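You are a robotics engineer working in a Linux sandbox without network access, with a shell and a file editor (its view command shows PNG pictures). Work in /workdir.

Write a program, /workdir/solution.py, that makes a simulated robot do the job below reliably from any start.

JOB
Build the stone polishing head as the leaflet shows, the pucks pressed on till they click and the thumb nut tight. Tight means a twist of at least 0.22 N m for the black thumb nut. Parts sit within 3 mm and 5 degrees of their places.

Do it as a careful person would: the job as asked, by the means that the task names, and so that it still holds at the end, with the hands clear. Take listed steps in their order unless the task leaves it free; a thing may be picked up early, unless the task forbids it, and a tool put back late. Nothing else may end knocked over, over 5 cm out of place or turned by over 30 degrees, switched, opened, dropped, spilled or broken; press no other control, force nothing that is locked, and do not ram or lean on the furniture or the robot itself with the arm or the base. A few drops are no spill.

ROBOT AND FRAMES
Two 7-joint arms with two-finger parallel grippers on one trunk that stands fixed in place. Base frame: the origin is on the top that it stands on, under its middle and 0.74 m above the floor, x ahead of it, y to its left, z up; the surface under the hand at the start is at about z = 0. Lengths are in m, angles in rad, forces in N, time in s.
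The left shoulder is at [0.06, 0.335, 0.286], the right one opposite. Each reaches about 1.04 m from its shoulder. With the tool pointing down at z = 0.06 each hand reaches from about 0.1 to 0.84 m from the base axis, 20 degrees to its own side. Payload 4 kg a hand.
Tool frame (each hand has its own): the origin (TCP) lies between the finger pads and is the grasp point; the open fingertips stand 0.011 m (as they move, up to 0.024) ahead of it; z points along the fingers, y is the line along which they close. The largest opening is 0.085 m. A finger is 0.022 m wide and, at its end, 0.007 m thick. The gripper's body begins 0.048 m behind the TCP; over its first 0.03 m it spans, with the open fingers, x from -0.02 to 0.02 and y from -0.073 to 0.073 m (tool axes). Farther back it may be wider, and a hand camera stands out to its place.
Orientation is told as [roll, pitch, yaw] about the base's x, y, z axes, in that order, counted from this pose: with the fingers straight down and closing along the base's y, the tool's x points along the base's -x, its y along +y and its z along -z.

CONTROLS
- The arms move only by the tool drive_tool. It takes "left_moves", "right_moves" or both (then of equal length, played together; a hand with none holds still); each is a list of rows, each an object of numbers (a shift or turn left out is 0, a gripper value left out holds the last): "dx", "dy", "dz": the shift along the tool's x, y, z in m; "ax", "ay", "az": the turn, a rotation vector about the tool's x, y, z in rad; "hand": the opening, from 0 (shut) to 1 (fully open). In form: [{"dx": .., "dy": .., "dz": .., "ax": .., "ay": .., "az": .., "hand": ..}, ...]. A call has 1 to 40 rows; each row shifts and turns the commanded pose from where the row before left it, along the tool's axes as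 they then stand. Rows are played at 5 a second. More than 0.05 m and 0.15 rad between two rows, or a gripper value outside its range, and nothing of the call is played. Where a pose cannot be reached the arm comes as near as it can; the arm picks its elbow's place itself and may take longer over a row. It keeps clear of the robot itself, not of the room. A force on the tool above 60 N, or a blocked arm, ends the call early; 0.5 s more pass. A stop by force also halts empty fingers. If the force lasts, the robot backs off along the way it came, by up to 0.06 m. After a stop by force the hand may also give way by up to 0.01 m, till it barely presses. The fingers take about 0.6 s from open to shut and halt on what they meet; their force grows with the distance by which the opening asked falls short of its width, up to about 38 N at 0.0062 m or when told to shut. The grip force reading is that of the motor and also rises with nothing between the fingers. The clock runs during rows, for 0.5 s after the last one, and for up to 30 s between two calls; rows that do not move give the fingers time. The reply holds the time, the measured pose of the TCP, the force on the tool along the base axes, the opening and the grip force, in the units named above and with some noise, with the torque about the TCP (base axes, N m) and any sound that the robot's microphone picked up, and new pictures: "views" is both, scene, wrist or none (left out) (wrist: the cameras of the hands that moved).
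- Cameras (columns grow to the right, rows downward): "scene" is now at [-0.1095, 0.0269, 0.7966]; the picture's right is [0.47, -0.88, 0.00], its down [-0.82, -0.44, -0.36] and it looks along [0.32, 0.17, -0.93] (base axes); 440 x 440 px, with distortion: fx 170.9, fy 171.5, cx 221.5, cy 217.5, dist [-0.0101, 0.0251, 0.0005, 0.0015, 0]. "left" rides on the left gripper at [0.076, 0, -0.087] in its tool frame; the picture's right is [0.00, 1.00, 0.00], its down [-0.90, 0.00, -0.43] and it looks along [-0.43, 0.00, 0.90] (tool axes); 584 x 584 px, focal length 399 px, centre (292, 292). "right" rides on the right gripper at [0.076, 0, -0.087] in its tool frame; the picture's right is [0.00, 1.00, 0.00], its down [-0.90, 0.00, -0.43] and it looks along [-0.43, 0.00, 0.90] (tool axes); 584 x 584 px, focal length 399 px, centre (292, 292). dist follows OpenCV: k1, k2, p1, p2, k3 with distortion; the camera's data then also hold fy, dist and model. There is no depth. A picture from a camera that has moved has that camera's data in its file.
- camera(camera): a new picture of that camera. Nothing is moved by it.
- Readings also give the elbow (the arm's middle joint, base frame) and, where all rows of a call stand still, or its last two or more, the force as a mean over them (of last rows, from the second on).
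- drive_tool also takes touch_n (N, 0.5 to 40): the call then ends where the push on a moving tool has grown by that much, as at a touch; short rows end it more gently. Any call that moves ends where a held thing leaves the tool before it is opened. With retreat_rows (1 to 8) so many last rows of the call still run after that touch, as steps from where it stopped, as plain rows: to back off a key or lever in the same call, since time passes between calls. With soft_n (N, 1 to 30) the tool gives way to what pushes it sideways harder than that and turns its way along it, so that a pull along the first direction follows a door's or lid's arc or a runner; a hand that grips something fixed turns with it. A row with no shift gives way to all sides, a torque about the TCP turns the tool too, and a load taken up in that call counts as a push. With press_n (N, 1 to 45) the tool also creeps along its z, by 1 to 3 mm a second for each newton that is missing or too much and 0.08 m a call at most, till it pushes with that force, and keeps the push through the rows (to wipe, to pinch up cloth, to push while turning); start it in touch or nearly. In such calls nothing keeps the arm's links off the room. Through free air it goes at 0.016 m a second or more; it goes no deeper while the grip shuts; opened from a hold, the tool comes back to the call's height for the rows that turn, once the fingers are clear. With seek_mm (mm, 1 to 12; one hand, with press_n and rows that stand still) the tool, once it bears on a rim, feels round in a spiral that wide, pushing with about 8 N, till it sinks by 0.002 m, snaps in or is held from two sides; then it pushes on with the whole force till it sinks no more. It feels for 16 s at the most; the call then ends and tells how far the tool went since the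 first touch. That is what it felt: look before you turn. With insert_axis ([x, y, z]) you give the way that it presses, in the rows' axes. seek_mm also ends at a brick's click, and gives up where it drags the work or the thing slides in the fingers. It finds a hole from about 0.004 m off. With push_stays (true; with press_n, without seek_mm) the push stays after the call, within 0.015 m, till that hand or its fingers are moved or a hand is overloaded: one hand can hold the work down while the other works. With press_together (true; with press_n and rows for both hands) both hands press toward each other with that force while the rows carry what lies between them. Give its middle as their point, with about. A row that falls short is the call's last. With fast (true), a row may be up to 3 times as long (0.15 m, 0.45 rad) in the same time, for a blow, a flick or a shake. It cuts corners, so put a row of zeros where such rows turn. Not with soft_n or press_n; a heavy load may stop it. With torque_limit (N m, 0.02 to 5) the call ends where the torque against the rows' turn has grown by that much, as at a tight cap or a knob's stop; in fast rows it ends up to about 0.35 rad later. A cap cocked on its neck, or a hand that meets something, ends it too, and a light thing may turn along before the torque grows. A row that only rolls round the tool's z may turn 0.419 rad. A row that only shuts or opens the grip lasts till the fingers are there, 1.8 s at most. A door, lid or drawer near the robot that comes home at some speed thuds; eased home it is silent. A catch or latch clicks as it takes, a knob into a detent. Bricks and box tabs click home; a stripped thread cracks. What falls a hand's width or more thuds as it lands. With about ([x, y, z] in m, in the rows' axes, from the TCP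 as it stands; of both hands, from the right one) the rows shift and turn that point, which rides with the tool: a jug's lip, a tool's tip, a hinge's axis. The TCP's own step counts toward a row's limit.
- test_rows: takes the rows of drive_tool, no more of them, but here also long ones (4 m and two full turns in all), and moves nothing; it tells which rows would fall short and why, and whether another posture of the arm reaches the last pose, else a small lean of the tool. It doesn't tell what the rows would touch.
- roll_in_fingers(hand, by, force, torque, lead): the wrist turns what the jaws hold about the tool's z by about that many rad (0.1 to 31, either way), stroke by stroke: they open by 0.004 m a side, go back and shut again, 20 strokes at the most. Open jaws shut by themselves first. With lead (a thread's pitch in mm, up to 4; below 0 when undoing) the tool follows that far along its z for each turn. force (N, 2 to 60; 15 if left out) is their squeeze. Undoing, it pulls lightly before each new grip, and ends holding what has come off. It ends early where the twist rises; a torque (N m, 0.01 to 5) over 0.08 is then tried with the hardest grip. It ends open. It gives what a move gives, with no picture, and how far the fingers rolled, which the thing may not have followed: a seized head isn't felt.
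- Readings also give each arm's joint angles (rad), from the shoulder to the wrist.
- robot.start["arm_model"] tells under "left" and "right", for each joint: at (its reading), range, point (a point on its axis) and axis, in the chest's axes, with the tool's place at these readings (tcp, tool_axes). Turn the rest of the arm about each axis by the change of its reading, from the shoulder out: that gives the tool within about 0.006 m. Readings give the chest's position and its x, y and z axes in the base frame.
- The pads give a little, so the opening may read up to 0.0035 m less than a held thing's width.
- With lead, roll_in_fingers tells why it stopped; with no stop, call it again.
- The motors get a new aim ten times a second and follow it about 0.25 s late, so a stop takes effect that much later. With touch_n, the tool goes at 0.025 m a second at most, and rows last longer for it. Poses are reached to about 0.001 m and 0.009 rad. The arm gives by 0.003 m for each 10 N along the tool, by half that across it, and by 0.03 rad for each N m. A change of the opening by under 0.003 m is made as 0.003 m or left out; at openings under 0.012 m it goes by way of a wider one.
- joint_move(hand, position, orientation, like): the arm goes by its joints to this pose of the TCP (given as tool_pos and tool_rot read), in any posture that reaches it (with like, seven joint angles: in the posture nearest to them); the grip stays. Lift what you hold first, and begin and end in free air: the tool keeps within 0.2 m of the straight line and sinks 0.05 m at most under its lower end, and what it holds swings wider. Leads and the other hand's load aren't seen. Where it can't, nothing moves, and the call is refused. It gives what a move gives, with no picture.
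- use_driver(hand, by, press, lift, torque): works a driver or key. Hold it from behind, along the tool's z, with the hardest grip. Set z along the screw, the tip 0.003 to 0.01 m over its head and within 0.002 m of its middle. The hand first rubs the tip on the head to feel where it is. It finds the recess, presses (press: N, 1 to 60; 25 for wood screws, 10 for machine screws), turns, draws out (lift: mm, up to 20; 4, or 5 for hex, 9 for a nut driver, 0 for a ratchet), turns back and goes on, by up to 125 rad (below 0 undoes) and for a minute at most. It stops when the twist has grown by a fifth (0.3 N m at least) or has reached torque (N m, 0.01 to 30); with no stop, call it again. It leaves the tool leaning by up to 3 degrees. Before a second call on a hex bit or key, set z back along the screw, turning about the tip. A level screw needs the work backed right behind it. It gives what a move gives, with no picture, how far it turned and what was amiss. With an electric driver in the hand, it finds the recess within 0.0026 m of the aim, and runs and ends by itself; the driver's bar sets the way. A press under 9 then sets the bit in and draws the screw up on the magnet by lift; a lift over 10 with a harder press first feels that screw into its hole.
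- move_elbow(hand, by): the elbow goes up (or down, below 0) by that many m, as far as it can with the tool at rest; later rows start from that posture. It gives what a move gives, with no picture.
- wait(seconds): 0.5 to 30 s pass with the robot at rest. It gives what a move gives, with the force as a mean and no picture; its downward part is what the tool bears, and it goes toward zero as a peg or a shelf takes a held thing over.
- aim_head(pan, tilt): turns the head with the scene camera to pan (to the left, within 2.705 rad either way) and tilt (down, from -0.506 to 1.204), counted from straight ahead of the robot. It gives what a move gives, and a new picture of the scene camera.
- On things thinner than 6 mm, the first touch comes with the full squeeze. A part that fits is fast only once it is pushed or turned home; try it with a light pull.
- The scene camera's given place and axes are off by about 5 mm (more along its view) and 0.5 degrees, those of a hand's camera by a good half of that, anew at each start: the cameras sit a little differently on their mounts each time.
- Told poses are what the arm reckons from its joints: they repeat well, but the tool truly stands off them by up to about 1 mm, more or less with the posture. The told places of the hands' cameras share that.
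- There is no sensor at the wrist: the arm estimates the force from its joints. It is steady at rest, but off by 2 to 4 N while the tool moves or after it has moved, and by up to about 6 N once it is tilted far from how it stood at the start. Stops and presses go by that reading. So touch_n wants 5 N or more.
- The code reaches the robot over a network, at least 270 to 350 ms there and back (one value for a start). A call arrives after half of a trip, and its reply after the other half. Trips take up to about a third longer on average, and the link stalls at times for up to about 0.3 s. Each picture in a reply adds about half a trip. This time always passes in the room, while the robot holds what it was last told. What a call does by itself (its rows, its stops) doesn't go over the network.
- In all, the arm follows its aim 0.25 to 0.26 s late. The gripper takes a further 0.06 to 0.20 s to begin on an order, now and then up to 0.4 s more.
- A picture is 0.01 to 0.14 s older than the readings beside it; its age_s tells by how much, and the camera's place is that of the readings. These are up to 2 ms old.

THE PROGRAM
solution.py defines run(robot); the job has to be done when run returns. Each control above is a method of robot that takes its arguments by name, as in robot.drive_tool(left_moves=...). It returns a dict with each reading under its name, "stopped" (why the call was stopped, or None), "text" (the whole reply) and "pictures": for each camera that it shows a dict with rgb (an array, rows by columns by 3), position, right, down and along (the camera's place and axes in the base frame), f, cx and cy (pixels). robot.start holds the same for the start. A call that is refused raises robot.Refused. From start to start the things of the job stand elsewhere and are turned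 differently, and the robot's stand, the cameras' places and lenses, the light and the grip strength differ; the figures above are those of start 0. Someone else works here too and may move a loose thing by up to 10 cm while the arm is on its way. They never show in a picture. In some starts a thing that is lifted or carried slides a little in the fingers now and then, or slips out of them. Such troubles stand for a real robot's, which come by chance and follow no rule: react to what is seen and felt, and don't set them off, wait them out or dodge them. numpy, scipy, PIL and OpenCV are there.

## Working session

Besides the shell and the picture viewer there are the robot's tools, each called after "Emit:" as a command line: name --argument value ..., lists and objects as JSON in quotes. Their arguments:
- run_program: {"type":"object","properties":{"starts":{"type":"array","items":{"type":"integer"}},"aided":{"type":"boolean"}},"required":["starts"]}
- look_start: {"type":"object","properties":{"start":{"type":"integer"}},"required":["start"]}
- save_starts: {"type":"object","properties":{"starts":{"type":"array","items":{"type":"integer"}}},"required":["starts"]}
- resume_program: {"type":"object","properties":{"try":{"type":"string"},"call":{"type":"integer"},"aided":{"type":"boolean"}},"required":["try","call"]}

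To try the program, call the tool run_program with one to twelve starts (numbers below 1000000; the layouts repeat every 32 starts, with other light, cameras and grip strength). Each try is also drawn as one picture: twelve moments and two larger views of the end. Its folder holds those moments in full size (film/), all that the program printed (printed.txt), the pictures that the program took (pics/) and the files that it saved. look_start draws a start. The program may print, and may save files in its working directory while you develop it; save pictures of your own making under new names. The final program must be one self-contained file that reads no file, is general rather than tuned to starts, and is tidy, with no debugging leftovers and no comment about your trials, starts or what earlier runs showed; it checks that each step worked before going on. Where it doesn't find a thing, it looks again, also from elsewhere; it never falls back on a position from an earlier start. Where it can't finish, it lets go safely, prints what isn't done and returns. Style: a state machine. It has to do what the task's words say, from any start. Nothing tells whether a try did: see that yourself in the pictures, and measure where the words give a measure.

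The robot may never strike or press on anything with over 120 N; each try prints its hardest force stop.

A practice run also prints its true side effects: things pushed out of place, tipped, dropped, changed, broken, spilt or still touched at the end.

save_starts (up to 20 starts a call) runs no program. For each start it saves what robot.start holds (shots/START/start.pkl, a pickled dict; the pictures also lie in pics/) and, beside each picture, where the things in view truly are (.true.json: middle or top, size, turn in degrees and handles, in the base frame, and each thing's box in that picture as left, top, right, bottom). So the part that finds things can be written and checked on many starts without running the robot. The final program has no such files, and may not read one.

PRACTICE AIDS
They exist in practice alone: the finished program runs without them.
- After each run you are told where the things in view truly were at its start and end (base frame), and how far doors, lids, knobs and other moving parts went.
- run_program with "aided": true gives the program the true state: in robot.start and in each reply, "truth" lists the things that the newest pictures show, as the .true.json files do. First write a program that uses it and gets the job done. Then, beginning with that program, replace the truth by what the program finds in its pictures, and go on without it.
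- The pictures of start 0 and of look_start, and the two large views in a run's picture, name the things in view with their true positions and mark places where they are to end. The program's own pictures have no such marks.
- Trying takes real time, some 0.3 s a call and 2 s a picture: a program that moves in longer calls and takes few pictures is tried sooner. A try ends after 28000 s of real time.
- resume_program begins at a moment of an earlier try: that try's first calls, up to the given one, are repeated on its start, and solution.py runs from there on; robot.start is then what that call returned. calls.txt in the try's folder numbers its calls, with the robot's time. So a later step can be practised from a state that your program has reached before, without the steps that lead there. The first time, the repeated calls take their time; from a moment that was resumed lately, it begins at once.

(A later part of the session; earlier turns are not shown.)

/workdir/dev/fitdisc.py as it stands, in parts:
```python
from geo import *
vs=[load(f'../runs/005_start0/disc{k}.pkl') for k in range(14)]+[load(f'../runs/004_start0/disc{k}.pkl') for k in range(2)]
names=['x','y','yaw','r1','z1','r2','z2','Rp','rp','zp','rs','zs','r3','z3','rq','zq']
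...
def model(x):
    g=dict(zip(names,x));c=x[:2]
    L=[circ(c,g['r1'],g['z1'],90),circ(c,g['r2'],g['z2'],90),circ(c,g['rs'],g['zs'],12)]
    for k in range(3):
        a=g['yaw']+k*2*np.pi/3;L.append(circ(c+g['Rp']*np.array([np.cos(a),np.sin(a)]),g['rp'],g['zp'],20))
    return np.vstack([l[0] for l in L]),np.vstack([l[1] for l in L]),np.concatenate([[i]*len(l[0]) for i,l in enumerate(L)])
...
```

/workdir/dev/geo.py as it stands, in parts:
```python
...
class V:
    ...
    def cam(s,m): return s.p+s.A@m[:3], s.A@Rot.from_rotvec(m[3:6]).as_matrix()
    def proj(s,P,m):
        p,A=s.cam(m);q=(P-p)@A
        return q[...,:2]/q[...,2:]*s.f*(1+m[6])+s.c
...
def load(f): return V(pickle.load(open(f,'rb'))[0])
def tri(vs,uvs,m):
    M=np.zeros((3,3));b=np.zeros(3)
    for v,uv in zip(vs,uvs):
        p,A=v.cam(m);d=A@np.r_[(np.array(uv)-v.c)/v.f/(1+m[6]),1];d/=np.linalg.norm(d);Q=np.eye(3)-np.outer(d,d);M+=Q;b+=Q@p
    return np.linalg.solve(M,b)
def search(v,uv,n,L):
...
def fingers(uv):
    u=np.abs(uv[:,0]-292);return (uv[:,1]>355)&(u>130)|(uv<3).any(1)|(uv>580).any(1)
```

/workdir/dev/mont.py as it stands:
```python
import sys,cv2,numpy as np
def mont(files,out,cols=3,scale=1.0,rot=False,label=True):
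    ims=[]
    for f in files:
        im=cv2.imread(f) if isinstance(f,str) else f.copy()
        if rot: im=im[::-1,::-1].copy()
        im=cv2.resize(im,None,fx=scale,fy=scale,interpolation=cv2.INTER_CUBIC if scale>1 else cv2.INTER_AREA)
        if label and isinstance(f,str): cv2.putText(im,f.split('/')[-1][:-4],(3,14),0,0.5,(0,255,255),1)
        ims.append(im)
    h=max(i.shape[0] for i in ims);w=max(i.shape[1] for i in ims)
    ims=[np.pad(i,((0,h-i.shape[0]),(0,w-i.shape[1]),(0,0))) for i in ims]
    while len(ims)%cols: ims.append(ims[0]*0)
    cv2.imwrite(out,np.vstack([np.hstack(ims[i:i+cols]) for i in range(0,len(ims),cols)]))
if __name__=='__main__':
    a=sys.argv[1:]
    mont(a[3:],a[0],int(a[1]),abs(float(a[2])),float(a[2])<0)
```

View /workdir/dev/m.png

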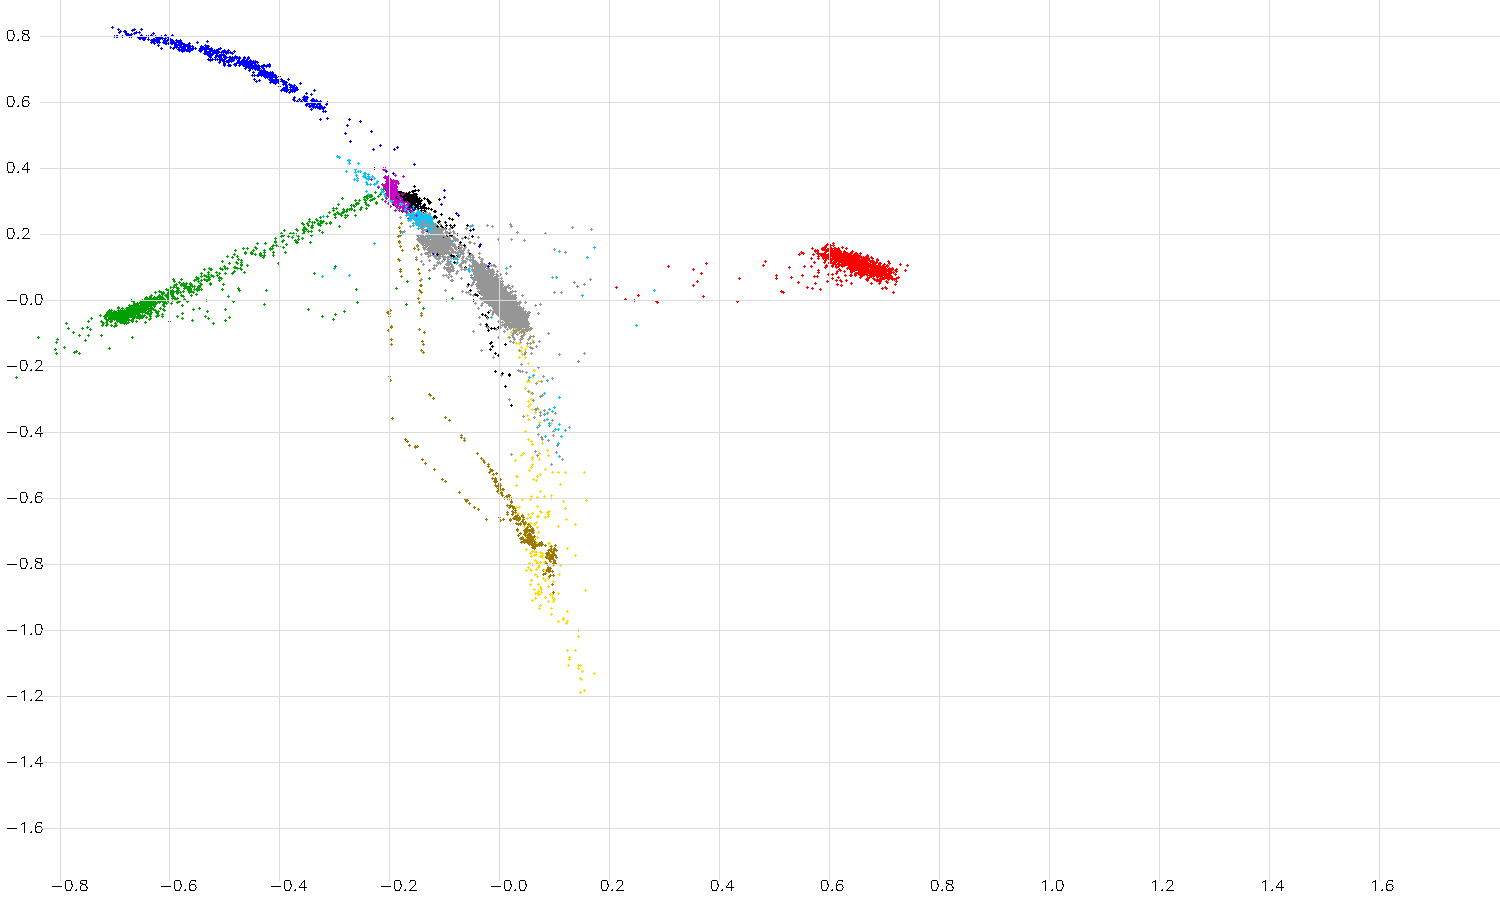

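View /workdir/dev/m2.png

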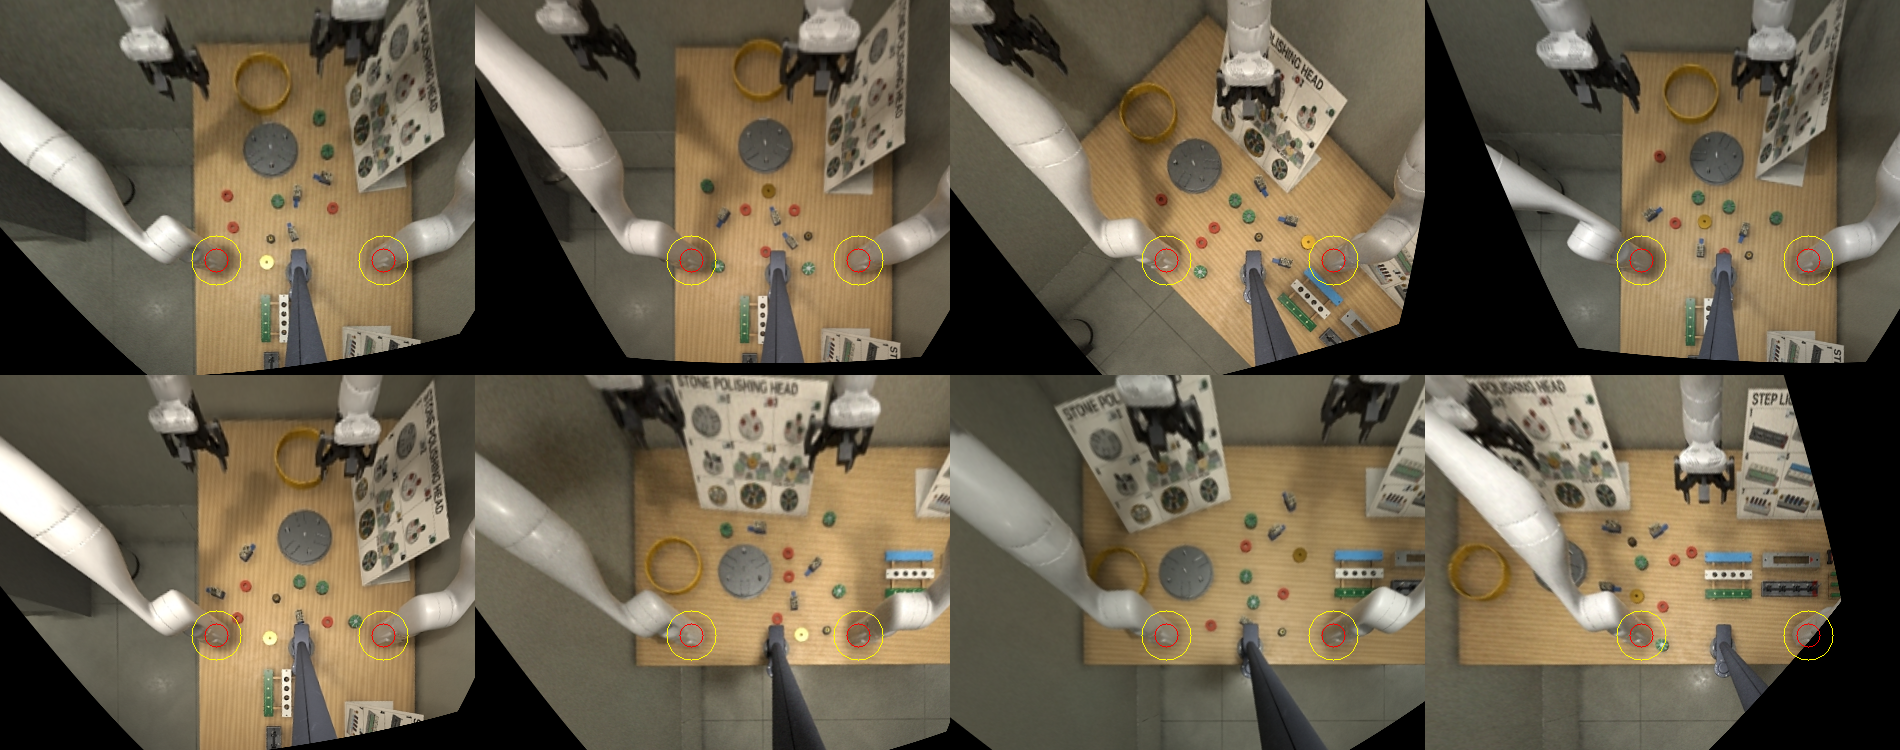

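```bash
cd /workdir/dev; cat > meas.py <<'E'
from geo import *
from mont import mont
def circ(c,r,z,n):
    a=np.linspace(0,2*np.pi,n,endpoint=False);return np.c_[c[0]+r*np.cos(a),c[1]+r*np.sin(a),np.full(n,z)],np.c_[-np.sin(a),np.cos(a),0*a]
def fit(vs,model,x,Ls,prior=None,valid=None):
    x=np.array(x,float)
    for L in Ls:
        obs=[];P,T,m=model(x)
        for v in vs:
            uv=v.proj(P,m);t=v.proj(P+T*1e-4,m)-uv;n=np.c_[-t[:,1],t[:,0]];n/=np.linalg.norm(n,axis=1)[:,None]
            d,ok,g=search(v,uv,n,L);ok&=~fingers(uv)
            if valid: ok&=valid(v,P,x,m)
            obs.append((uv+n*d[:,None],n,ok))
        x0=x.copy()
        def res(x):
            P,_,m=model(x)
            return np.concatenate([((v.proj(P,m)-e)*n).sum(1)[ok] for v,(e,n,ok) in zip(vs,obs)]+[(x-x0)*30])
        r=least_squares(res,x,loss='cauchy',f_scale=max(0.5,L/4),x_scale=0.001);x=r.x
    print('res',np.median(abs(r.fun)),len(r.fun),np.round(x*1000,2));return x
def dmodel(x):
    c=x[:2];L=[circ(c,.108,.007,90),circ(c,.003,.043,12)]+[circ(c+.07*np.array([np.cos(x[2]+k*2.0944),np.sin(x[2]+k*2.0944)]),.006,.038,20) for k in range(3)]
    return np.vstack([l[0] for l in L]),np.vstack([l[1] for l in L]),np.r_[x[3:],0]
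def dval(v,P,x,m):
    c,_=v.cam(m);rad=(P-np.r_[x[:2],0])[:,:2];rad/=np.linalg.norm(rad,axis=1)[:,None];s=((c-P)[:,:2]*rad).sum(1)/(c-P)[:,2]
    return (P[:,2]>.01)|((s>-.45)&(s<0))
def plane(v,m,o,u,n,w,h,res):
    a,b=np.meshgrid(np.arange(w[0],w[1],res),np.arange(h[0],h[1],res));P=np.array(o)+a[...,None]*np.array(u)+b[...,None]*np.array(n);uv=v.proj(P,m).astype('f4')
    im=cv2.remap(v.rgb[...,::-1].copy(),uv[...,0],uv[...,1],cv2.INTER_CUBIC);im=(255*(im/255)**.6).astype('u1');st=10 if res>.0002 else 1
    for t in np.arange(np.ceil(w[0]*1000/st)*st,w[1]*1000,st): 
        X=int((t/1000-w[0])/res);cv2.line(im,(X,0),(X,14 if t%(5*st)==0 else 6),(0,0,255))
        if t%(5*st)==0: cv2.putText(im,str(int(t)),(X-8,26),0,.4,(0,0,255))
    for t in np.arange(np.ceil(h[0]*1000/st)*st,h[1]*1000,st): 
        X=int((t/1000-h[0])/res);cv2.line(im,(0,X),(14 if t%(5*st)==0 else 6,X),(0,0,255))
        if t%(5*st)==0: cv2.putText(im,str(int(t)),(16,X+4),0,.4,(0,0,255))
    return im
if __name__=='__main__':
    d='../runs/006_start3/'
    x=fit([load(d+f'discL{k}.pkl') for k in range(4)],dmodel,[.323,.149,np.radians(5),0,0,0,0,0,0],(12,8,6,4,3,2,2),valid=dval);m=np.r_[x[3:],0]
    def rm(x):
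        L=[circ(x[:2],x[2],x[4],120),circ(x[:2],x[3],x[4],120)];return np.vstack([l[0] for l in L]),np.vstack([l[1] for l in L]),m
    y=fit([load(d+f'splash{k}.pkl') for k in range(3)],rm,[.322,.429,.107,.101,.028],(4,3,2,2))
    f=lambda u,v,s,x0,y0:(583-(u-x0+.5)/s+.5,583-(v-y0+.5)/s+.5)
    vs=[load(d+'trunk0.pkl'),load(d+'trunk1.pkl')]
    ims=[plane(load(d+'hand0.pkl'),m,[.4,-.22,.25],[1,0,0],[0,0,-1],(-.1,.13),(-.24,.04),.0005),plane(load(d+'hand1.pkl'),m,[.4,-.22,.25],[1,0,0],[0,0,-1],(-.1,.1),(-.24,.04),.0005),
      plane(vs[1],m,[0,0,0],[1,0,0],[0,0,-1],(-.15,.08),(-.4,.02),.00075),plane(load(d+'splash2.pkl'),m,[y[0],y[1],y[4]],[1,0,0],[0,1,0],(-.02,.02),(-.13,-.08),.0001)]
    mont(ims,'m.png',4)
    m0=np.load('x0.npy')[-7:];d='../runs/004_start0/'
    for a,pa,b,pb in [('leaf0',(57,103),'leaf1',(159,101)),('leaf0',(72,475),'leaf4',(154,1118-642)),('leaf0',(576,477),'leaf6',(1772-1284,1120-642)),('leaf2',(795,120),'leaf3',(0,0))][1:3]:
        print(tri([load(d+a+'.pkl'),load(d+b+'.pkl')],[f(*pa,1.1,0,0),f(*pb,1.1,0,0)],m0))
    print(tri([load(d+'leaf0.pkl'),load(d+'leaf1.pkl')],[f(151,114,1.1,0,0),f(324,117,1.1,0,0)],m0), tri([load(d+'leaf0.pkl'),load(d+'leaf3.pkl')],[f(395,113,1.1,0,0),f(1462-1284,118,1.1,0,0)],m0))
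    d='../runs/005_start0/';z=np.zeros(7);u=np.array([np.cos(np.radians(128)),np.sin(np.radians(128)),0]);n=np.array([-u[1],u[0],0]);c=np.array([.462,-.109,0])
    s=np.sign((load(d+'brush1.pkl').p-c)@n)
    ims=[plane(load(d+'brush1.pkl'),z,c+n*.014*s,u,[0,0,-1],(-.045,.045),(-.045,.008),.00012),plane(load(d+'brush1.pkl'),z,c+n*.009*s,u,[0,0,-1],(-.045,.045),(-.045,.008),.00012),
         plane(load(d+'brush0.pkl'),z,c+[0,0,.008],u,n,(-.045,.045),(-.022,.022),.00012),plane(load('../runs/006_start3/nut_over.pkl'),z,[.463,-.401,.016],[1,0,0],[0,1,0],(-.03,.03),(-.022,.022),.0001)]
    mont(ims,'m2.png',2)
E
python3 meas.py
```

```text
res 0.200870166158519 418 [ 3.2213e+02  1.4966e+02  9.2200e+00  9.0800e+00 -2.9200e+00  1.7000e-01
 -3.7500e+00 -3.9380e+01  8.0720e+01]
res 0.23158991200670503 234 [323.83 429.45 107.12 100.75  26.95]
[0.45708979 0.47196226 0.00464319]
[0.58922008 0.07311266 0.00769703]
[0.60482326 0.43391602 0.26170577] [0.68424755 0.26550467 0.25805959]
```

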